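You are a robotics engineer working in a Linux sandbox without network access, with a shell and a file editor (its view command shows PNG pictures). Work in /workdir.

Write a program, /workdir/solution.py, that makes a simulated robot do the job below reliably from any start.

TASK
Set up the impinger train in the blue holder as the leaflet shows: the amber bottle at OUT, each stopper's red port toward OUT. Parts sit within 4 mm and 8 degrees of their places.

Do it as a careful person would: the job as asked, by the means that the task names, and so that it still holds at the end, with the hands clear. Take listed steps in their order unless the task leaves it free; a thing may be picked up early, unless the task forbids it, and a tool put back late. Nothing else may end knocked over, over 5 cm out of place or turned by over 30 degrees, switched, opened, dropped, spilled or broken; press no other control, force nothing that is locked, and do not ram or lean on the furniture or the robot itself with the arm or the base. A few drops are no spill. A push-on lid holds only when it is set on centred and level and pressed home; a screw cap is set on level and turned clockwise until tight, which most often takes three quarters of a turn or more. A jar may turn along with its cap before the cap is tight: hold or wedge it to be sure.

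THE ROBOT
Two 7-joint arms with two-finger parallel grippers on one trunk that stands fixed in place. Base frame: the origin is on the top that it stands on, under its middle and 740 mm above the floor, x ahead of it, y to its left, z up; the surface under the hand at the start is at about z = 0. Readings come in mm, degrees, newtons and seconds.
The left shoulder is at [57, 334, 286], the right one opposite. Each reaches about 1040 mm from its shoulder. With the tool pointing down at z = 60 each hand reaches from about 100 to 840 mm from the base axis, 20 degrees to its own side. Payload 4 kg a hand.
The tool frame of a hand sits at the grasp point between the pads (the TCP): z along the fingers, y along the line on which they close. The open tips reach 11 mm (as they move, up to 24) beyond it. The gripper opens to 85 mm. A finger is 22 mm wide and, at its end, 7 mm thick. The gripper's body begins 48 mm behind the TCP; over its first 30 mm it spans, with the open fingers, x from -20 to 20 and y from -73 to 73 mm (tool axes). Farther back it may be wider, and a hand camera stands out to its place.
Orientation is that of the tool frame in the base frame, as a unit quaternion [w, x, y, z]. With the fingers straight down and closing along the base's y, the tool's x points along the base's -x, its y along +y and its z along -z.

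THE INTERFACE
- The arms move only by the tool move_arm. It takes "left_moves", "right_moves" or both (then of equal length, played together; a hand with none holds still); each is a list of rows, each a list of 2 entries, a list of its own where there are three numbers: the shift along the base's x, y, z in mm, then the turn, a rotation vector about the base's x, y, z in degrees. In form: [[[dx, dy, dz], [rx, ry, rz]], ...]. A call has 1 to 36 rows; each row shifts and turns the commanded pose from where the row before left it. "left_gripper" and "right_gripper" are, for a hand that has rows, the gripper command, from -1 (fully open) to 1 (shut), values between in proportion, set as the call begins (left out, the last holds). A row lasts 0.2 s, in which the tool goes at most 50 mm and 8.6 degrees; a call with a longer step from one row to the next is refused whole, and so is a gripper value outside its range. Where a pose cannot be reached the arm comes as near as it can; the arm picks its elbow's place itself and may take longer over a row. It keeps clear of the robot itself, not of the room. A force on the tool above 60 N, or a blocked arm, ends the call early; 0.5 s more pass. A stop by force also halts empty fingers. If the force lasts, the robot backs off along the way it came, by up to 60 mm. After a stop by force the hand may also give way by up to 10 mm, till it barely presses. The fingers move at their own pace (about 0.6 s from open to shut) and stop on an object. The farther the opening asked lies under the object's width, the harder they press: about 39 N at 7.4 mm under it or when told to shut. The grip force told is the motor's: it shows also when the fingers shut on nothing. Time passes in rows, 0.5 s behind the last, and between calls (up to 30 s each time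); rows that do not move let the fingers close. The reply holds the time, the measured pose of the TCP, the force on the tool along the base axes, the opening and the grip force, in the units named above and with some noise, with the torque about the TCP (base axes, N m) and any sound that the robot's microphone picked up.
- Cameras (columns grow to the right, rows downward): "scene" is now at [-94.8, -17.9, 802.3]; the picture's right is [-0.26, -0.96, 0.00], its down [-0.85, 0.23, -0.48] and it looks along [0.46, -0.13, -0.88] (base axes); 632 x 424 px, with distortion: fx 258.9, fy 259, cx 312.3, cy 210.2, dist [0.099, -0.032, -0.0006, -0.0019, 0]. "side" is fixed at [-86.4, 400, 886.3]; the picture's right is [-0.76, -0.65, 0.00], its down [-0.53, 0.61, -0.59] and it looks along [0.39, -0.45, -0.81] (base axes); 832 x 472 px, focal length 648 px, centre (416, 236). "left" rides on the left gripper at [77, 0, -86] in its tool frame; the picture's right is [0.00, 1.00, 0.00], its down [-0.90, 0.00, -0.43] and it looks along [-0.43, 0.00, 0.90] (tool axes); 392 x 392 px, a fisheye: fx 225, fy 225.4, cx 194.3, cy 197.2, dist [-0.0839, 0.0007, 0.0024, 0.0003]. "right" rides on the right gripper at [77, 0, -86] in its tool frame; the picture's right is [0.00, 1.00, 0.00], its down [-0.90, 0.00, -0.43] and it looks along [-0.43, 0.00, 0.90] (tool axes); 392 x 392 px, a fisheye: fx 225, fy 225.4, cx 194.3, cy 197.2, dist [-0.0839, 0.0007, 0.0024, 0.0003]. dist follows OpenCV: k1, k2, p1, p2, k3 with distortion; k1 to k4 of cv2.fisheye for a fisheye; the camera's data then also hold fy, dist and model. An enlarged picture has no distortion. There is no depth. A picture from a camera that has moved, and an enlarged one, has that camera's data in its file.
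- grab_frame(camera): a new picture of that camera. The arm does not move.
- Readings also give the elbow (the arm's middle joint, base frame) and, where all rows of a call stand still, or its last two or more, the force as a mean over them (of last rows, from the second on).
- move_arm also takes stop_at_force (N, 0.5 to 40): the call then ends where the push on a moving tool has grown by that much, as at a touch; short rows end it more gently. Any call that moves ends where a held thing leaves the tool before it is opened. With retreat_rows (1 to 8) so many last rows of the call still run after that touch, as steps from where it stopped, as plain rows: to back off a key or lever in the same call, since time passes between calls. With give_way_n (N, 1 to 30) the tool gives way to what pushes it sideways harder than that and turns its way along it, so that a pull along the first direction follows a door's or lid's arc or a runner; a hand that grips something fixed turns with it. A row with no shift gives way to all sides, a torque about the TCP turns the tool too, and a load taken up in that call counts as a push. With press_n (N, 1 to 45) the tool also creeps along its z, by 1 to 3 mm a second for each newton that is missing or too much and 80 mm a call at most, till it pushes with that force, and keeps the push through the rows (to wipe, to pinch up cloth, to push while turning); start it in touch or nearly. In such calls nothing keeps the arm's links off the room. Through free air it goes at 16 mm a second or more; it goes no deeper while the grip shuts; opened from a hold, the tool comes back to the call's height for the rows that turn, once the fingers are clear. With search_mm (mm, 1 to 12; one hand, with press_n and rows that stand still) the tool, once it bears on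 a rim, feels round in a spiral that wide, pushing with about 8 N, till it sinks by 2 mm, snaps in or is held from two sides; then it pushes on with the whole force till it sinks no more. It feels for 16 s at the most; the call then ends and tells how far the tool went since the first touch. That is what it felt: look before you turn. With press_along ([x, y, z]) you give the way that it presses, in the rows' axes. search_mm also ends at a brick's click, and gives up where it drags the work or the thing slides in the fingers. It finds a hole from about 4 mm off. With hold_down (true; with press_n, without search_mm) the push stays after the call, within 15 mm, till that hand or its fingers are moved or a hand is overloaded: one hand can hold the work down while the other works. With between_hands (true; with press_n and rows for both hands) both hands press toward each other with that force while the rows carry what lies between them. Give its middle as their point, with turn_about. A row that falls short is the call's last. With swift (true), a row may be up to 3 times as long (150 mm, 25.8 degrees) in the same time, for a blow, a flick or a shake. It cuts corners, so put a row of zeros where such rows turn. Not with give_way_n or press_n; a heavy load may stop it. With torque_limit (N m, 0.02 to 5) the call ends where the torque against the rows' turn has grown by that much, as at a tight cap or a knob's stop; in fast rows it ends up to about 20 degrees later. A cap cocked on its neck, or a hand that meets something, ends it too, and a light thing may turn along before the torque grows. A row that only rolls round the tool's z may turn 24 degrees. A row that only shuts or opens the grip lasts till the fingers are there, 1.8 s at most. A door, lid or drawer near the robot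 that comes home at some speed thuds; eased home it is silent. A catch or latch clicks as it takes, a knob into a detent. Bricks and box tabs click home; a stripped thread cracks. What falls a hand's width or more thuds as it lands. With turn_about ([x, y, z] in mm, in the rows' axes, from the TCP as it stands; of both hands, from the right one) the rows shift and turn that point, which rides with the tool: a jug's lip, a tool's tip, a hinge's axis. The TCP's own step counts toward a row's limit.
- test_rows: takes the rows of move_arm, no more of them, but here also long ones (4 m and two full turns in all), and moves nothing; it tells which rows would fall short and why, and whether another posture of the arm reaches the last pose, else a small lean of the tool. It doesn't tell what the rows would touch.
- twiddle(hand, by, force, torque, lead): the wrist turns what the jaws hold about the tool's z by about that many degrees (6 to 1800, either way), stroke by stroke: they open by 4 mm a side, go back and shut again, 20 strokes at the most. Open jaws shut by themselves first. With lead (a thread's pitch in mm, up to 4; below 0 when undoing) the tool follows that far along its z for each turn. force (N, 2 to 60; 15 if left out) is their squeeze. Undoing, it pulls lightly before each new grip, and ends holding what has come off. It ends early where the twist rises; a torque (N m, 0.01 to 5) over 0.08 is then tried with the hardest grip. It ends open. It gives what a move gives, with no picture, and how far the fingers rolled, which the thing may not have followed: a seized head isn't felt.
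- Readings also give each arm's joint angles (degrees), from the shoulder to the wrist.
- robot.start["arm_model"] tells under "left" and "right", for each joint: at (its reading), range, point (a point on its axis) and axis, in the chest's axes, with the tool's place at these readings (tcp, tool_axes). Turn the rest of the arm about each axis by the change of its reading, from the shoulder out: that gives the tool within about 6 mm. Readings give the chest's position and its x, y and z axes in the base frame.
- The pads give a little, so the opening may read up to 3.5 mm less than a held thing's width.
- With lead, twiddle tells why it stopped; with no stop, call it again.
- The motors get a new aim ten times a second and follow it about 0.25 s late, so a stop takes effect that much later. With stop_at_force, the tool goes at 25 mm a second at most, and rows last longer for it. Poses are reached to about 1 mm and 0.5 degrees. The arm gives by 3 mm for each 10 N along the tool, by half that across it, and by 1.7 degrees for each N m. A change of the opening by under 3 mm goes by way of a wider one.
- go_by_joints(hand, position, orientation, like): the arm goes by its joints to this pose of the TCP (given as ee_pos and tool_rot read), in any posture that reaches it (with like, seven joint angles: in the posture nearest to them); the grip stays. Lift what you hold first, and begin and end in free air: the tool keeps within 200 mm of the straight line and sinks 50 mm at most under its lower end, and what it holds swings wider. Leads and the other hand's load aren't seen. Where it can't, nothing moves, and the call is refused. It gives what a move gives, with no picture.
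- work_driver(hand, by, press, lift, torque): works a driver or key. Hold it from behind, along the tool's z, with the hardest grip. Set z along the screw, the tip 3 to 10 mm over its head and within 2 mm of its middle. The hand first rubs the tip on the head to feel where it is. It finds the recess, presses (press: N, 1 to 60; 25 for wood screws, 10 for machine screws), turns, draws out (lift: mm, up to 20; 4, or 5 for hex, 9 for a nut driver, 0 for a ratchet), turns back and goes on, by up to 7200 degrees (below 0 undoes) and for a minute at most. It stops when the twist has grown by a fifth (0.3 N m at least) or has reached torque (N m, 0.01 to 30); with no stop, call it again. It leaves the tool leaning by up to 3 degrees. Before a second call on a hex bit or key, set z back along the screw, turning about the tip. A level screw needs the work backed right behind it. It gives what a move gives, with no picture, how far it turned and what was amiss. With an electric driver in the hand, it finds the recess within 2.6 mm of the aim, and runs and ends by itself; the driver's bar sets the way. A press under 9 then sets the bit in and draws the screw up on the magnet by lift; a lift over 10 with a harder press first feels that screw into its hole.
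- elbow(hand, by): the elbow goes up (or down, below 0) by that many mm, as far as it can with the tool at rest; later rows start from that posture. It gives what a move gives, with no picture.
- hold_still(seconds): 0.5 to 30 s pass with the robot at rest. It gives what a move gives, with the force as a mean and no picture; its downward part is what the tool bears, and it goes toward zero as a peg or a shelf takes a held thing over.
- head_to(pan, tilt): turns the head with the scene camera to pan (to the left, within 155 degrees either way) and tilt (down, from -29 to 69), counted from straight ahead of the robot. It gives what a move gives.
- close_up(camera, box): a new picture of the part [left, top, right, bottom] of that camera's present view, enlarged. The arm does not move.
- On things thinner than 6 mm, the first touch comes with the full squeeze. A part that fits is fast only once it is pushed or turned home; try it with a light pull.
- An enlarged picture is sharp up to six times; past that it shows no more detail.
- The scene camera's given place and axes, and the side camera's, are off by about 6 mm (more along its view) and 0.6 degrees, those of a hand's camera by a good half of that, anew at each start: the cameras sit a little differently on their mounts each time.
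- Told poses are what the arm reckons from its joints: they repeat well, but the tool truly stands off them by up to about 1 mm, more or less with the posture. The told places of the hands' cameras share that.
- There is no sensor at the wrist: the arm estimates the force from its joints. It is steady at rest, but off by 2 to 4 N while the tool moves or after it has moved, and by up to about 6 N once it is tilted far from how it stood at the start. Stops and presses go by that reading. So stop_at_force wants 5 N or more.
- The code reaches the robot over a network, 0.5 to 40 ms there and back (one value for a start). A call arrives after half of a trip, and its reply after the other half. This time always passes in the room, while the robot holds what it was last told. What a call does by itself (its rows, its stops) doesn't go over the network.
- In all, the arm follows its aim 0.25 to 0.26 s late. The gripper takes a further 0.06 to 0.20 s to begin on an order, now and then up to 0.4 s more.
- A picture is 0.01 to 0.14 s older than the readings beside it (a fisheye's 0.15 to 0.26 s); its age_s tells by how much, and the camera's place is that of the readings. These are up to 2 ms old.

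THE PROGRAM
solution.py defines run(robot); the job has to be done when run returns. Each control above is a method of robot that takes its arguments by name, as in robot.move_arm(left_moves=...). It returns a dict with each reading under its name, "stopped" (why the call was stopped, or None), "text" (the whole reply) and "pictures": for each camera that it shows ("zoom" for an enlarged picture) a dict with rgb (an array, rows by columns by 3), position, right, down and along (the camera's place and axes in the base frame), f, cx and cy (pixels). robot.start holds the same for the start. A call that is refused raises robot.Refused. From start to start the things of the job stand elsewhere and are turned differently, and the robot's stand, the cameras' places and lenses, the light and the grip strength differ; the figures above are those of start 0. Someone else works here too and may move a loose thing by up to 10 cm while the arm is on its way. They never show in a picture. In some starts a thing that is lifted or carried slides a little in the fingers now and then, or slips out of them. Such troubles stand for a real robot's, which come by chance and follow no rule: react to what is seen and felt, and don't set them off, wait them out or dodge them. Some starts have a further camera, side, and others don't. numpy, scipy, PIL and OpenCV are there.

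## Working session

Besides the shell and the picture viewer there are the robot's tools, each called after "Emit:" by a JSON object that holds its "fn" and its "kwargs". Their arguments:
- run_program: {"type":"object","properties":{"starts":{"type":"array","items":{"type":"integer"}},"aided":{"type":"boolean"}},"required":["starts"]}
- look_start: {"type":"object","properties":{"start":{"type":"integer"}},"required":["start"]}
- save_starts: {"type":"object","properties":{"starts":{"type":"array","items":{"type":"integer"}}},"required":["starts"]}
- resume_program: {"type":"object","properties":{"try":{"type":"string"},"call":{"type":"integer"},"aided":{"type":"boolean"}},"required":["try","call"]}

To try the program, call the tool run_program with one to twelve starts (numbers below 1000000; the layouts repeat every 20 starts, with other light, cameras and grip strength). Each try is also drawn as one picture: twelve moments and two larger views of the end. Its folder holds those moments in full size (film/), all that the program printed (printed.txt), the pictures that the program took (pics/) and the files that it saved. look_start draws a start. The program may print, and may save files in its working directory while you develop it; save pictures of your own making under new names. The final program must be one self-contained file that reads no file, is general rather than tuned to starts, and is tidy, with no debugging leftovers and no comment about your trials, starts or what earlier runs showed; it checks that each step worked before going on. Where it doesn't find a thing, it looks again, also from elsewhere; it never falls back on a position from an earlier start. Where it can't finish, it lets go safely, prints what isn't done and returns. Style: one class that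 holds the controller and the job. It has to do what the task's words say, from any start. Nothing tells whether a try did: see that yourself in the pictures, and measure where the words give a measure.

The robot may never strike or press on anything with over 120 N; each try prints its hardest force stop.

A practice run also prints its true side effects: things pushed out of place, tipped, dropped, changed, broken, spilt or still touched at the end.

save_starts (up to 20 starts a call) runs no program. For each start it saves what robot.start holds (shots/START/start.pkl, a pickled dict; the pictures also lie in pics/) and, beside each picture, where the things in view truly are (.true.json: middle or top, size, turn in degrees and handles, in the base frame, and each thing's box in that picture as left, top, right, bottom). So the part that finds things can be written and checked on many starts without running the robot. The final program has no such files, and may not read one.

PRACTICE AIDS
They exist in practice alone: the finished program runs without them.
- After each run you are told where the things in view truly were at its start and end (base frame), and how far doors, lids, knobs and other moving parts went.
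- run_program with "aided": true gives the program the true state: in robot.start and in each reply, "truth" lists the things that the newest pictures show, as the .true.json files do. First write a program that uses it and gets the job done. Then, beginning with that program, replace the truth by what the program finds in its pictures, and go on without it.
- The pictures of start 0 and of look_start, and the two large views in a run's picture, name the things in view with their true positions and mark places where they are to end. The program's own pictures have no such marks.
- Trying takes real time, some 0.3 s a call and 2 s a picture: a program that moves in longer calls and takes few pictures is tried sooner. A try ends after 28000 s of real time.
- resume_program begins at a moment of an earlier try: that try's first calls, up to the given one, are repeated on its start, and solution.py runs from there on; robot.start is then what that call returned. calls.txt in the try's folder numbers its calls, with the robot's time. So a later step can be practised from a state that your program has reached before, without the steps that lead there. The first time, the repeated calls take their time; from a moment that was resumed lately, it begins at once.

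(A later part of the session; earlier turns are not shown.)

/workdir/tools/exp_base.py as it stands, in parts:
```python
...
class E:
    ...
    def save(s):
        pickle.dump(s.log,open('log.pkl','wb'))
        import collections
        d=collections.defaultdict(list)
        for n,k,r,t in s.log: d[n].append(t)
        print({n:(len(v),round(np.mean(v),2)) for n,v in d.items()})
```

Emit:
{"fn": "run_program", "kwargs": {"starts": [200,201,202,203,204,205,206,207,208,209,210,211]}}

```text
start 200: the program ran to its end; ended at 843 s after 358 calls; force stops 0; side effects: none; picture: runs/016_start200/film.png
truly, at the start (base frame, mm): clear impinger bottle middle [170.0, 21.0, 50.0], turned -149.0 degrees; impinger stopper middle [450.0, 21.0, 20.0], turned -122.0 degrees; dip tube middle [285.0, 260.0, 64.0], turned 90.0 degrees; clear impinger bottle middle [260.0, 191.0, 50.0], turned -116.0 degrees; impinger stopper middle [371.0, 109.0, 20.0], turned 95.0 degrees; dip tube middle [325.0, 260.0, 64.0], turned 90.0 degrees; clear impinger bottle middle [256.0, 80.0, 50.0], turned 178.0 degrees; impinger stopper middle [236.0, -455.0, 20.0], turned -38.0 degrees; dip tube middle [365.0, 260.0, 64.0], turned 90.0 degrees; amber impinger bottle middle [399.0, 170.0, 50.0], turned 105.0 degrees; impinger stopper middle [347.0, -483.0, 20.0], turned -150.0 degrees; dip tube middle [405.0, 260.0, 64.0], turned 90.0 degrees; glass bend middle [385.0, -56.0, 20.0], turned 86.0 degrees; glass bend middle [430.0, -183.0, 20.0], turned -110.0 degrees; glass bend middle [450.0, -537.0, 20.0], turned -137.0 degrees; inlet filter middle [445.0, -62.0, 23.0], turned 58.0 degrees
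truly, at the end (base frame, mm): clear impinger bottle middle [315.0, -79.0, 56.0], turned -27.0 degrees; impinger stopper middle [316.0, -17.0, 114.0], turned -92.0 degrees; dip tube middle [316.0, -194.0, 76.0], turned 148.0 degrees; clear impinger bottle middle [315.0, -141.0, 56.0], turned -26.0 degrees; impinger stopper middle [314.0, -79.0, 114.0], turned -90.0 degrees; dip tube middle [315.0, -70.0, 76.0], turned 0.0 degrees; clear impinger bottle middle [315.0, -17.0, 56.0], turned -61.0 degrees; impinger stopper middle [315.0, -203.0, 114.0], turned -90.0 degrees; dip tube middle [316.0, -9.0, 76.0], turned -2.0 degrees; amber impinger bottle middle [315.0, -202.0, 56.0], turned -164.0 degrees; impinger stopper middle [315.0, -141.0, 114.0], turned -90.0 degrees; dip tube middle [316.0, -133.0, 76.0], turned 0.0 degrees; glass bend middle [316.0, -171.0, 142.0], turned 90.0 degrees; glass bend middle [315.0, -49.0, 142.0], turned -91.0 degrees; glass bend middle [315.0, -111.0, 142.0], turned -88.0 degrees; inlet filter middle [316.0, -10.0, 145.0], turned -47.0 degrees
the train is set up

start 201: the program ran to its end; ended at 851 s after 362 calls; force stops 0; side effects: none; picture: runs/016_start201/film.png
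truly, at the start (base frame, mm): clear impinger bottle middle [175.0, -175.0, 50.0], turned -65.0 degrees; impinger stopper middle [393.0, -168.0, 20.0], turned 156.0 degrees; dip tube middle [285.0, 60.0, 64.0], turned 90.0 degrees; clear impinger bottle middle [68.0, -101.0, 50.0], turned -32.0 degrees; impinger stopper middle [511.0, -73.0, 20.0], turned -113.0 degrees; dip tube middle [325.0, 60.0, 64.0], turned 90.0 degrees; clear impinger bottle middle [264.0, -99.0, 50.0], turned -91.0 degrees; impinger stopper middle [159.0, -542.0, 20.0], turned -91.0 degrees; dip tube middle [365.0, 60.0, 64.0], turned 90.0 degrees; amber impinger bottle middle [212.0, -11.0, 50.0], turned -13.0 degrees; impinger stopper middle [360.0, -771.0, 20.0], turned 3.0 degrees; dip tube middle [405.0, 60.0, 64.0], turned 90.0 degrees; glass bend middle [146.0, -650.0, 20.0], turned -12.0 degrees; glass bend middle [410.0, -248.0, 20.0], turned 77.0 degrees; glass bend middle [203.0, -697.0, 20.0], turned -101.0 degrees; inlet filter middle [267.0, -354.0, 23.0], turned 110.0 degrees
truly, at the end (base frame, mm): clear impinger bottle middle [316.0, -278.0, 56.0], turned 39.0 degrees; impinger stopper middle [315.0, -217.0, 114.0], turned -90.0 degrees; dip tube middle [316.0, -270.0, 76.0], turned 179.0 degrees; clear impinger bottle middle [315.0, -341.0, 56.0], turned 119.0 degrees; impinger stopper middle [316.0, -278.0, 114.0], turned -91.0 degrees; dip tube middle [316.0, -209.0, 76.0], turned 0.0 degrees; clear impinger bottle middle [315.0, -217.0, 56.0], turned 14.0 degrees; impinger stopper middle [316.0, -403.0, 114.0], turned -91.0 degrees; dip tube middle [317.0, -332.0, 76.0], turned -179.0 degrees; amber impinger bottle middle [316.0, -403.0, 56.0], turned 2.0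 degrees; impinger stopper middle [316.0, -341.0, 114.0], turned -93.0 degrees; dip tube middle [317.0, -394.0, 76.0], turned -28.0 degrees; glass bend middle [316.0, -247.0, 142.0], turned 92.0 degrees; glass bend middle [316.0, -309.0, 142.0], turned 91.0 degrees; glass bend middle [316.0, -371.0, 142.0], turned 92.0 degrees; inlet filter middle [316.0, -209.0, 145.0], turned -131.0 degrees
the train is set up

start 202: the program ran to its end; ended at 865 s after 365 calls; force stops 0; side effects: none; picture: runs/016_start202/film.png
truly, at the start (base frame, mm): clear impinger bottle middle [224.0, 392.0, 50.0], turned -155.0 degrees; impinger stopper middle [425.0, 294.0, 20.0], turned -175.0 degrees; dip tube middle [285.0, 460.0, 64.0], turned 90.0 degrees; clear impinger bottle middle [240.0, 301.0, 50.0], turned -144.0 degrees; impinger stopper middle [527.0, 402.0, 20.0], turned -159.0 degrees; dip tube middle [325.0, 460.0, 64.0], turned 90.0 degrees; clear impinger bottle middle [430.0, 206.0, 50.0], turned 115.0 degrees; impinger stopper middle [210.0, -242.0, 20.0], turned -125.0 degrees; dip tube middle [365.0, 460.0, 64.0], turned 90.0 degrees; amber impinger bottle middle [323.0, 327.0, 50.0], turned -48.0 degrees; impinger stopper middle [404.0, -347.0, 20.0], turned -145.0 degrees; dip tube middle [405.0, 460.0, 64.0], turned 90.0 degrees; glass bend middle [191.0, -346.0, 20.0], turned -79.0 degrees; glass bend middle [211.0, -157.0, 20.0], turned -114.0 degrees; glass bend middle [493.0, -166.0, 20.0], turned 144.0 degrees; inlet filter middle [245.0, 186.0, 23.0], turned 128.0 degrees
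truly, at the end (base frame, mm): clear impinger bottle middle [315.0, 59.0, 56.0], turned 120.0 degrees; impinger stopper middle [315.0, 183.0, 114.0], turned -93.0 degrees; dip tube middle [316.0, 6.0, 76.0], turned -180.0 degrees; clear impinger bottle middle [316.0, 121.0, 56.0], turned -18.0 degrees; impinger stopper middle [316.0, 121.0, 114.0], turned -94.0 degrees; dip tube middle [316.0, 192.0, 76.0], turned -1.0 degrees; clear impinger bottle middle [315.0, 183.0, 56.0], turned -136.0 degrees; impinger stopper middle [315.0, 58.0, 114.0], turned -90.0 degrees; dip tube middle [316.0, 130.0, 76.0], turned 0.0 degrees; amber impinger bottle middle [315.0, -2.0, 56.0], turned -169.0 degrees; impinger stopper middle [315.0, -3.0, 114.0], turned -91.0 degrees; dip tube middle [315.0, 67.0, 76.0], turned -165.0 degrees; glass bend middle [315.0, 27.0, 142.0], turned -89.0 degrees; glass bend middle [316.0, 152.0, 142.0], turned -89.0 degrees; glass bend middle [315.0, 90.0, 142.0], turned 89.0 degrees; inlet filter middle [316.0, 193.0, 145.0], turned -129.0 degrees
the train is set up

start 203: the program ran to its end; ended at 838 s after 373 calls; force stops 0; side effects: none; picture: runs/016_start203/film.png
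truly, at the start (base frame, mm): clear impinger bottle middle [157.0, -355.0, 50.0], turned 135.0 degrees; impinger stopper middle [444.0, -279.0, 20.0], turned -175.0 degrees; dip tube middle [285.0, -40.0, 64.0], turned 90.0 degrees; clear impinger bottle middle [241.0, -97.0, 50.0], turned -123.0 degrees; impinger stopper middle [438.0, -171.0, 20.0], turned -42.0 degrees; dip tube middle [325.0, -40.0, 64.0], turned 90.0 degrees; clear impinger bottle middle [382.0, -260.0, 50.0], turned 179.0 degrees; impinger stopper middle [341.0, -727.0, 20.0], turned -133.0 degrees; dip tube middle [365.0, -40.0, 64.0], turned 90.0 degrees; amber impinger bottle middle [371.0, -188.0, 50.0], turned 100.0 degrees; impinger stopper middle [471.0, -844.0, 20.0], turned -125.0 degrees; dip tube middle [405.0, -40.0, 64.0], turned 90.0 degrees; glass bend middle [125.0, -573.0, 20.0], turned 13.0 degrees; glass bend middle [413.0, -545.0, 20.0], turned -125.0 degrees; glass bend middle [399.0, -820.0, 20.0], turned 73.0 degrees; inlet filter middle [93.0, -811.0, 23.0], turned 168.0 degrees
truly, at the end (base frame, mm): clear impinger bottle middle [315.0, -440.0, 56.0], turned 75.0 degrees; impinger stopper middle [316.0, -317.0, 114.0], turned -91.0 degrees; dip tube middle [315.0, -432.0, 76.0], turned 15.0 degrees; clear impinger bottle middle [315.0, -317.0, 56.0], turned 176.0 degrees; impinger stopper middle [316.0, -379.0, 114.0], turned -90.0 degrees; dip tube middle [316.0, -308.0, 76.0], turned 164.0 degrees; clear impinger bottle middle [315.0, -379.0, 56.0], turned 29.0 degrees; impinger stopper middle [315.0, -441.0, 114.0], turned -90.0 degrees; dip tube middle [316.0, -371.0, 76.0], turned 180.0 degrees; amber impinger bottle middle [315.0, -503.0, 56.0], turned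 161.0 degrees; impinger stopper middle [316.0, -504.0, 114.0], turned -91.0 degrees; dip tube middle [316.0, -495.0, 76.0], turned -180.0 degrees; glass bend middle [315.0, -472.0, 142.0], turned 91.0 degrees; glass bend middle [316.0, -349.0, 142.0], turned -90.0 degrees; glass bend middle [316.0, -410.0, 142.0], turned 89.0 degrees; inlet filter middle [315.0, -308.0, 145.0], turned -86.0 degrees
the train is set up

start 204: the program ran to its end; ended at 912 s after 382 calls; force stops 0; side effects: none; picture: runs/016_start204/film.png
truly, at the start (base frame, mm): clear impinger bottle middle [239.0, 185.0, 50.0], turned 97.0 degrees; impinger stopper middle [368.0, 254.0, 20.0], turned -65.0 degrees; dip tube middle [285.0, 460.0, 64.0], turned 90.0 degrees; clear impinger bottle middle [152.0, 348.0, 50.0], turned 149.0 degrees; impinger stopper middle [447.0, 351.0, 20.0], turned 56.0 degrees; dip tube middle [325.0, 460.0, 64.0], turned 90.0 degrees; clear impinger bottle middle [443.0, 141.0, 50.0], turned 74.0 degrees; impinger stopper middle [306.0, -273.0, 20.0], turned 0.0 degrees; dip tube middle [365.0, 460.0, 64.0], turned 90.0 degrees; amber impinger bottle middle [270.0, 319.0, 50.0], turned -63.0 degrees; impinger stopper middle [354.0, -217.0, 20.0], turned 100.0 degrees; dip tube middle [405.0, 460.0, 64.0], turned 90.0 degrees; glass bend middle [136.0, 127.0, 20.0], turned -81.0 degrees; glass bend middle [112.0, -74.0, 20.0], turned 6.0 degrees; glass bend middle [129.0, -195.0, 20.0], turned 177.0 degrees; inlet filter middle [471.0, 35.0, 23.0], turned 118.0 degrees
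truly, at the end (base frame, mm): clear impinger bottle middle [315.0, 121.0, 56.0], turned 68.0 degrees; impinger stopper middle [315.0, 121.0, 114.0], turned -90.0 degrees; dip tube middle [315.0, 5.0, 76.0], turned -1.0 degrees; clear impinger bottle middle [315.0, 59.0, 56.0], turned 61.0 degrees; impinger stopper middle [314.0, 182.0, 114.0], turned -89.0 degrees; dip tube middle [315.0, 190.0, 76.0], turned 0.0 degrees; clear impinger bottle middle [315.0, 182.0, 56.0], turned 164.0 degrees; impinger stopper middle [316.0, 59.0, 114.0], turned -90.0 degrees; dip tube middle [314.0, 129.0, 76.0], turned -12.0 degrees; amber impinger bottle middle [315.0, -3.0, 56.0], turned 55.0 degrees; impinger stopper middle [315.0, -4.0, 114.0], turned -90.0 degrees; dip tube middle [316.0, 68.0, 76.0], turned -1.0 degrees; glass bend middle [315.0, 91.0, 142.0], turned 91.0 degrees; glass bend middle [316.0, 27.0, 142.0], turned -90.0 degrees; glass bend middle [315.0, 151.0, 142.0], turned -90.0 degrees; inlet filter middle [315.0, 190.0, 145.0], turned -136.0 degrees
the amber bottle does not go in
the amber bottle slid in the fingers
the hose barb slid in the fingers
the train is set up

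start 205: the program ran to its end; ended at 1076 s after 446 calls; force stops 0; side effects: none; picture: runs/016_start205/film.png
truly, at the start (base frame, mm): clear impinger bottle middle [82.0, -82.0, 50.0], turned -20.0 degrees; impinger stopper middle [340.0, -13.0, 20.0], turned 2.0 degrees; dip tube middle [285.0, 160.0, 64.0], turned 90.0 degrees; clear impinger bottle middle [191.0, 104.0, 50.0], turned 7.0 degrees; impinger stopper middle [419.0, 13.0, 20.0], turned -4.0 degrees; dip tube middle [325.0, 160.0, 64.0], turned 90.0 degrees; clear impinger bottle middle [205.0, -33.0, 50.0], turned -2.0 degrees; impinger stopper middle [117.0, -440.0, 20.0], turned 38.0 degrees; dip tube middle [365.0, 160.0, 64.0], turned 90.0 degrees; amber impinger bottle middle [283.0, 73.0, 50.0], turned -67.0 degrees; impinger stopper middle [475.0, -539.0, 20.0], turned 83.0 degrees; dip tube middle [405.0, 160.0, 64.0], turned 90.0 degrees; glass bend middle [121.0, -626.0, 20.0], turned -119.0 degrees; glass bend middle [158.0, -351.0, 20.0], turned -11.0 degrees; glass bend middle [253.0, -270.0, 5.0], turned 160.0 degrees; inlet filter middle [238.0, -152.0, 23.0], turned -77.0 degrees
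truly, at the end (base frame, mm): clear impinger bottle middle [315.0, -241.0, 56.0], turned -50.0 degrees; impinger stopper middle [316.0, -117.0, 114.0], turned -90.0 degrees; dip tube middle [316.0, -108.0, 76.0], turned 1.0 degrees; clear impinger bottle middle [316.0, -179.0, 56.0], turned 127.0 degrees; impinger stopper middle [316.0, -179.0, 114.0], turned -90.0 degrees; dip tube middle [314.0, -233.0, 76.0], turned -179.0 degrees; clear impinger bottle middle [315.0, -117.0, 56.0], turned -123.0 degrees; impinger stopper middle [315.0, -303.0, 114.0], turned -90.0 degrees; dip tube middle [316.0, -170.0, 76.0], turned 169.0 degrees; amber impinger bottle middle [315.0, -303.0, 56.0], turned 38.0 degrees; impinger stopper middle [315.0, -241.0, 114.0], turned -89.0 degrees; dip tube middle [316.0, -294.0, 76.0], turned -180.0 degrees; glass bend middle [316.0, -148.0, 142.0], turned -90.0 degrees; glass bend middle [315.0, -210.0, 142.0], turned 87.0 degrees; glass bend middle [316.0, -271.0, 142.0], turned 92.0 degrees; inlet filter middle [317.0, -108.0, 145.0], turned 28.0 degrees
the glass bend slid in the fingers
the train is set up

start 206: the program ran to its end; ended at 892 s after 383 calls; force stops 0; side effects: none; picture: runs/016_start206/film.png
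truly, at the start (base frame, mm): clear impinger bottle middle [207.0, 28.0, 50.0], turned 166.0 degrees; impinger stopper middle [400.0, 168.0, 20.0], turned -121.0 degrees; dip tube middle [285.0, 260.0, 64.0], turned 90.0 degrees; clear impinger bottle middle [119.0, 171.0, 50.0], turned -109.0 degrees; impinger stopper middle [549.0, 178.0, 20.0], turned -94.0 degrees; dip tube middle [325.0, 260.0, 64.0], turned 90.0 degrees; clear impinger bottle middle [382.0, 100.0, 50.0], turned 2.0 degrees; impinger stopper middle [201.0, -446.0, 20.0], turned 81.0 degrees; dip tube middle [365.0, 260.0, 64.0], turned 90.0 degrees; amber impinger bottle middle [189.0, 177.0, 50.0], turned -93.0 degrees; impinger stopper middle [378.0, -480.0, 20.0], turned -41.0 degrees; dip tube middle [405.0, 260.0, 64.0], turned 90.0 degrees; glass bend middle [439.0, -399.0, 20.0], turned -7.0 degrees; glass bend middle [159.0, -335.0, 20.0], turned 63.0 degrees; glass bend middle [387.0, -39.0, 20.0], turned 116.0 degrees; inlet filter middle [188.0, -149.0, 23.0], turned -167.0 degrees
truly, at the end (base frame, mm): clear impinger bottle middle [315.0, -17.0, 56.0], turned -74.0 degrees; impinger stopper middle [316.0, -140.0, 114.0], turned -90.0 degrees; dip tube middle [316.0, -194.0, 76.0], turned 171.0 degrees; clear impinger bottle middle [316.0, -141.0, 56.0], turned 12.0 degrees; impinger stopper middle [316.0, -79.0, 114.0], turned -92.0 degrees; dip tube middle [316.0, -132.0, 76.0], turned -1.0 degrees; clear impinger bottle middle [315.0, -79.0, 56.0], turned 123.0 degrees; impinger stopper middle [316.0, -203.0, 114.0], turned -93.0 degrees; dip tube middle [315.0, -9.0, 76.0], turned 0.0 degrees; amber impinger bottle middle [315.0, -203.0, 56.0], turned 26.0 degrees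; impinger stopper middle [315.0, -18.0, 114.0], turned -90.0 degrees; dip tube middle [316.0, -71.0, 76.0], turned -11.0 degrees; glass bend middle [315.0, -49.0, 142.0], turned -90.0 degrees; glass bend middle [316.0, -171.0, 142.0], turned 91.0 degrees; glass bend middle [316.0, -110.0, 142.0], turned 90.0 degrees; inlet filter middle [315.0, -9.0, 145.0], turned -63.0 degrees
the stopper is not where it was
the glass bend does not go in
the glass bend slid in the fingers
the train is set up

start 207: the program ran to its end; ended at 834 s after 370 calls; force stops 0; side effects: none; picture: runs/016_start207/film.png
truly, at the start (base frame, mm): clear impinger bottle middle [174.0, 151.0, 50.0], turned -161.0 degrees; impinger stopper middle [396.0, 47.0, 20.0], turned -92.0 degrees; dip tube middle [285.0, 260.0, 64.0], turned 90.0 degrees; clear impinger bottle middle [148.0, 260.0, 50.0], turned 96.0 degrees; impinger stopper middle [370.0, 180.0, 20.0], turned -110.0 degrees; dip tube middle [325.0, 260.0, 64.0], turned 90.0 degrees; clear impinger bottle middle [236.0, -3.0, 50.0], turned -132.0 degrees; impinger stopper middle [221.0, -466.0, 20.0], turned 19.0 degrees; dip tube middle [365.0, 260.0, 64.0], turned 90.0 degrees; amber impinger bottle middle [265.0, 126.0, 50.0], turned -89.0 degrees; impinger stopper middle [431.0, -516.0, 20.0], turned 175.0 degrees; dip tube middle [405.0, 260.0, 64.0], turned 90.0 degrees; glass bend middle [569.0, -374.0, 20.0], turned 37.0 degrees; glass bend middle [152.0, -395.0, 20.0], turned 49.0 degrees; glass bend middle [231.0, -107.0, 20.0], turned 164.0 degrees; inlet filter middle [461.0, -90.0, 23.0], turned 38.0 degrees
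truly, at the end (base frame, mm): clear impinger bottle middle [315.0, -79.0, 56.0], turned -42.0 degrees; impinger stopper middle [315.0, -79.0, 114.0], turned -86.0 degrees; dip tube middle [316.0, -195.0, 76.0], turned -165.0 degrees; clear impinger bottle middle [316.0, -141.0, 56.0], turned 80.0 degrees; impinger stopper middle [316.0, -142.0, 114.0], turned -88.0 degrees; dip tube middle [316.0, -133.0, 76.0], turned 0.0 degrees; clear impinger bottle middle [316.0, -17.0, 56.0], turned -13.0 degrees; impinger stopper middle [315.0, -203.0, 114.0], turned -95.0 degrees; dip tube middle [315.0, -70.0, 76.0], turned 1.0 degrees; amber impinger bottle middle [315.0, -203.0, 56.0], turned 46.0 degrees; impinger stopper middle [315.0, -17.0, 114.0], turned -89.0 degrees; dip tube middle [316.0, -8.0, 76.0], turned -1.0 degrees; glass bend middle [315.0, -47.0, 142.0], turned 89.0 degrees; glass bend middle [316.0, -172.0, 142.0], turned 89.0 degrees; glass bend middle [316.0, -111.0, 142.0], turned -89.0 degrees; inlet filter middle [315.0, -8.0, 145.0], turned 69.0 degrees
the train is set up

start 208: the program ran to its end; ended at 874 s after 369 calls; force stops 0; side effects: none; picture: runs/016_start208/film.png
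truly, at the start (base frame, mm): clear impinger bottle middle [186.0, 49.0, 50.0], turned 56.0 degrees; impinger stopper middle [310.0, 227.0, 20.0], turned 57.0 degrees; dip tube middle [235.0, 410.0, 64.0], turned 90.0 degrees; clear impinger bottle middle [162.0, 323.0, 50.0], turned 77.0 degrees; impinger stopper middle [478.0, 343.0, 20.0], turned -173.0 degrees; dip tube middle [275.0, 410.0, 64.0], turned 90.0 degrees; clear impinger bottle middle [213.0, 224.0, 50.0], turned -13.0 degrees; impinger stopper middle [302.0, -316.0, 20.0], turned -159.0 degrees; dip tube middle [315.0, 410.0, 64.0], turned 90.0 degrees; amber impinger bottle middle [230.0, 322.0, 50.0], turned -103.0 degrees; impinger stopper middle [221.0, -400.0, 20.0], turned 149.0 degrees; dip tube middle [355.0, 410.0, 64.0], turned 90.0 degrees; glass bend middle [116.0, -42.0, 20.0], turned -42.0 degrees; glass bend middle [192.0, -341.0, 20.0], turned 176.0 degrees; glass bend middle [385.0, -40.0, 20.0], turned -38.0 degrees; inlet filter middle [183.0, -271.0, 23.0], turned 18.0 degrees
truly, at the end (base frame, mm): clear impinger bottle middle [265.0, 133.0, 56.0], turned 171.0 degrees; impinger stopper middle [265.0, 71.0, 114.0], turned -89.0 degrees; dip tube middle [265.0, 79.0, 76.0], turned -20.0 degrees; clear impinger bottle middle [265.0, 9.0, 56.0], turned 1.0 degrees; impinger stopper middle [266.0, 133.0, 114.0], turned -92.0 degrees; dip tube middle [265.0, -45.0, 76.0], turned 0.0 degrees; clear impinger bottle middle [265.0, 71.0, 56.0], turned 96.0 degrees; impinger stopper middle [266.0, 9.0, 114.0], turned -91.0 degrees; dip tube middle [266.0, 141.0, 76.0], turned 0.0 degrees; amber impinger bottle middle [266.0, -53.0, 56.0], turned -13.0 degrees; impinger stopper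 middle [265.0, -53.0, 114.0], turned -91.0 degrees; dip tube middle [266.0, 17.0, 76.0], turned 0.0 degrees; glass bend middle [266.0, 39.0, 142.0], turned -88.0 degrees; glass bend middle [266.0, -22.0, 142.0], turned 89.0 degrees; glass bend middle [265.0, 101.0, 142.0], turned -90.0 degrees; inlet filter middle [266.0, 141.0, 145.0], turned -87.0 degrees
the glass bend slid in the fingers
the glass bend slid in the fingers
the train is set up

start 209: the program ran to its end; ended at 857 s after 370 calls; force stops 0; side effects: none; picture: runs/016_start209/film.png
truly, at the start (base frame, mm): clear impinger bottle middle [194.0, 182.0, 50.0], turned 46.0 degrees; impinger stopper middle [459.0, 124.0, 20.0], turned 169.0 degrees; dip tube middle [285.0, 460.0, 64.0], turned 90.0 degrees; clear impinger bottle middle [115.0, 218.0, 50.0], turned -117.0 degrees; impinger stopper middle [424.0, 352.0, 20.0], turned -133.0 degrees; dip tube middle [325.0, 460.0, 64.0], turned 90.0 degrees; clear impinger bottle middle [372.0, 194.0, 50.0], turned 56.0 degrees; impinger stopper middle [141.0, -218.0, 20.0], turned 90.0 degrees; dip tube middle [365.0, 460.0, 64.0], turned 90.0 degrees; amber impinger bottle middle [415.0, 275.0, 50.0], turned -59.0 degrees; impinger stopper middle [330.0, -265.0, 20.0], turned 105.0 degrees; dip tube middle [405.0, 460.0, 64.0], turned 90.0 degrees; glass bend middle [484.0, -209.0, 20.0], turned -88.0 degrees; glass bend middle [456.0, 19.0, 20.0], turned 34.0 degrees; glass bend middle [448.0, -56.0, 20.0], turned 168.0 degrees; inlet filter middle [387.0, 32.0, 23.0], turned 39.0 degrees
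truly, at the end (base frame, mm): clear impinger bottle middle [316.0, 121.0, 56.0], turned 166.0 degrees; impinger stopper middle [316.0, 121.0, 114.0], turned -90.0 degrees; dip tube middle [315.0, 5.0, 76.0], turned -14.0 degrees; clear impinger bottle middle [315.0, 59.0, 56.0], turned -118.0 degrees; impinger stopper middle [316.0, 182.0, 114.0], turned -94.0 degrees; dip tube middle [316.0, 129.0, 76.0], turned 1.0 degrees; clear impinger bottle middle [315.0, 183.0, 56.0], turned 145.0 degrees; impinger stopper middle [315.0, -3.0, 114.0], turned -91.0 degrees; dip tube middle [315.0, 67.0, 76.0], turned 16.0 degrees; amber impinger bottle middle [315.0, -3.0, 56.0], turned -59.0 degrees; impinger stopper middle [315.0, 58.0, 114.0], turned -90.0 degrees; dip tube middle [317.0, 191.0, 76.0], turned -1.0 degrees; glass bend middle [315.0, 28.0, 142.0], turned 89.0 degrees; glass bend middle [315.0, 152.0, 142.0], turned 91.0 degrees; glass bend middle [315.0, 90.0, 142.0], turned 89.0 degrees; inlet filter middle [317.0, 191.0, 145.0], turned -6.0 degrees
the dip tube left the fingers
the train is set up

start 210: the program ran to its end; ended at 837 s after 359 calls; force stops 0; side effects: none; picture: runs/016_start210/film.png
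truly, at the start (base frame, mm): clear impinger bottle middle [115.0, -15.0, 50.0], turned -28.0 degrees; impinger stopper middle [447.0, 89.0, 20.0], turned -1.0 degrees; dip tube middle [285.0, 260.0, 64.0], turned 90.0 degrees; clear impinger bottle middle [211.0, 172.0, 50.0], turned 106.0 degrees; impinger stopper middle [572.0, 156.0, 20.0], turned -52.0 degrees; dip tube middle [325.0, 260.0, 64.0], turned 90.0 degrees; clear impinger bottle middle [430.0, -19.0, 50.0], turned 39.0 degrees; impinger stopper middle [179.0, -453.0, 20.0], turned -14.0 degrees; dip tube middle [365.0, 260.0, 64.0], turned 90.0 degrees; amber impinger bottle middle [250.0, 68.0, 50.0], turned 88.0 degrees; impinger stopper middle [302.0, -513.0, 20.0], turned -164.0 degrees; dip tube middle [405.0, 260.0, 64.0], turned 90.0 degrees; glass bend middle [441.0, -252.0, 20.0], turned 47.0 degrees; glass bend middle [431.0, -393.0, 20.0], turned 130.0 degrees; glass bend middle [451.0, -117.0, 20.0], turned 46.0 degrees; inlet filter middle [384.0, -93.0, 23.0], turned -91.0 degrees
truly, at the end (base frame, mm): clear impinger bottle middle [315.0, -141.0, 56.0], turned -88.0 degrees; impinger stopper middle [316.0, -17.0, 114.0], turned -91.0 degrees; dip tube middle [316.0, -193.0, 76.0], turned 16.0 degrees; clear impinger bottle middle [315.0, -79.0, 56.0], turned -135.0 degrees; impinger stopper middle [315.0, -79.0, 114.0], turned -90.0 degrees; dip tube middle [316.0, -70.0, 76.0], turned 0.0 degrees; clear impinger bottle middle [315.0, -17.0, 56.0], turned 159.0 degrees; impinger stopper middle [316.0, -202.0, 114.0], turned -91.0 degrees; dip tube middle [316.0, -9.0, 76.0], turned 0.0 degrees; amber impinger bottle middle [315.0, -202.0, 56.0], turned -167.0 degrees;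 impinger stopper middle [315.0, -140.0, 114.0], turned -90.0 degrees; dip tube middle [316.0, -132.0, 76.0], turned -1.0 degrees; glass bend middle [315.0, -110.0, 142.0], turned 91.0 degrees; glass bend middle [316.0, -48.0, 142.0], turned 90.0 degrees; glass bend middle [315.0, -171.0, 142.0], turned -89.0 degrees; inlet filter middle [316.0, -8.0, 145.0], turned -136.0 degrees
the train is set up

start 211: the program ran to its end; ended at 875 s after 363 calls; force stops 0; side effects: none; picture: runs/016_start211/film.png
truly, at the start (base frame, mm): clear impinger bottle middle [205.0, 51.0, 50.0], turned 69.0 degrees; impinger stopper middle [425.0, 69.0, 20.0], turned 49.0 degrees; dip tube middle [285.0, 360.0, 64.0], turned 90.0 degrees; clear impinger bottle middle [251.0, 194.0, 50.0], turned 38.0 degrees; impinger stopper middle [504.0, 214.0, 20.0], turned -170.0 degrees; dip tube middle [325.0, 360.0, 64.0], turned 90.0 degrees; clear impinger bottle middle [394.0, 157.0, 50.0], turned 41.0 degrees; impinger stopper middle [318.0, -377.0, 20.0], turned 153.0 degrees; dip tube middle [365.0, 360.0, 64.0], turned 90.0 degrees; amber impinger bottle middle [302.0, 268.0, 50.0], turned 17.0 degrees; impinger stopper middle [405.0, -354.0, 20.0], turned 173.0 degrees; dip tube middle [405.0, 360.0, 64.0], turned 90.0 degrees; glass bend middle [136.0, -134.0, 20.0], turned 138.0 degrees; glass bend middle [229.0, -106.0, 20.0], turned 163.0 degrees; glass bend middle [149.0, -202.0, 20.0], turned 104.0 degrees; inlet filter middle [455.0, -190.0, 23.0], turned 86.0 degrees
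truly, at the end (base frame, mm): clear impinger bottle middle [315.0, 83.0, 56.0], turned -171.0 degrees; impinger stopper middle [316.0, 21.0, 114.0], turned -91.0 degrees; dip tube middle [316.0, -94.0, 76.0], turned -1.0 degrees; clear impinger bottle middle [315.0, -41.0, 56.0], turned 159.0 degrees; impinger stopper middle [315.0, -41.0, 114.0], turned -91.0 degrees; dip tube middle [316.0, -33.0, 76.0], turned 0.0 degrees; clear impinger bottle middle [315.0, 21.0, 56.0], turned 146.0 degrees; impinger stopper middle [316.0, -103.0, 114.0], turned -90.0 degrees; dip tube middle [316.0, 91.0, 76.0], turned 1.0 degrees; amber impinger bottle middle [316.0, -103.0, 56.0], turned 137.0 degrees; impinger stopper middle [316.0, 82.0, 114.0], turned -91.0 degrees; dip tube middle [316.0, 29.0, 76.0], turned 0.0 degrees; glass bend middle [316.0, -10.0, 142.0], turned 90.0 degrees; glass bend middle [316.0, 51.0, 142.0], turned -90.0 degrees; glass bend middle [315.0, -71.0, 142.0], turned 91.0 degrees; inlet filter middle [316.0, 91.0, 145.0], turned -170.0 degrees
the train is set up
```

```bash
cd /workdir; cp solution.py tmp/solution_016.py; ls runs/016_start200/pics | tail -5; ls runs/016_start200/film; cat > tools/barbs.py <<'EOF'
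import sys,glob,os
from PIL import Image,ImageDraw
pre=sys.argv[1]; k=int(sys.argv[2]) if len(sys.argv)>2 else 1
ims=[]
for d in sorted(glob.glob(f'runs/{pre}_*'),key=lambda d:int(d.split('start')[1])):
    z=sorted(glob.glob(d+'/pics/*_zoom.png'),key=lambda f:int(os.path.basename(f).split('_')[0]))
    im=Image.open(z[-k]).convert('RGB').resize((330,330)); ImageDraw.Draw(im).text((4,4),d.split('start')[1]+' '+os.path.basename(z[-k]),fill=(255,0,0)); ims.append(im)
W=4; M=Image.new('RGB',(330*W,330*((len(ims)+W-1)//W)))
for i,im in enumerate(ims): M.paste(im,(330*(i%W),330*(i//W)))
M.save('tmp/a.png')
EOF
python3 tools/barbs.py 016
```

```text
398_zoom.png
400_zoom.json
400_zoom.png
402_zoom.json
402_zoom.png
00_0s.png
01_19s.png
02_46s.png
03_100s.png
04_144s.png
05_188s.png
06_246s.png
07_321s.png
08_407s.png
09_563s.png
10_704s.png
11_843s.png
```

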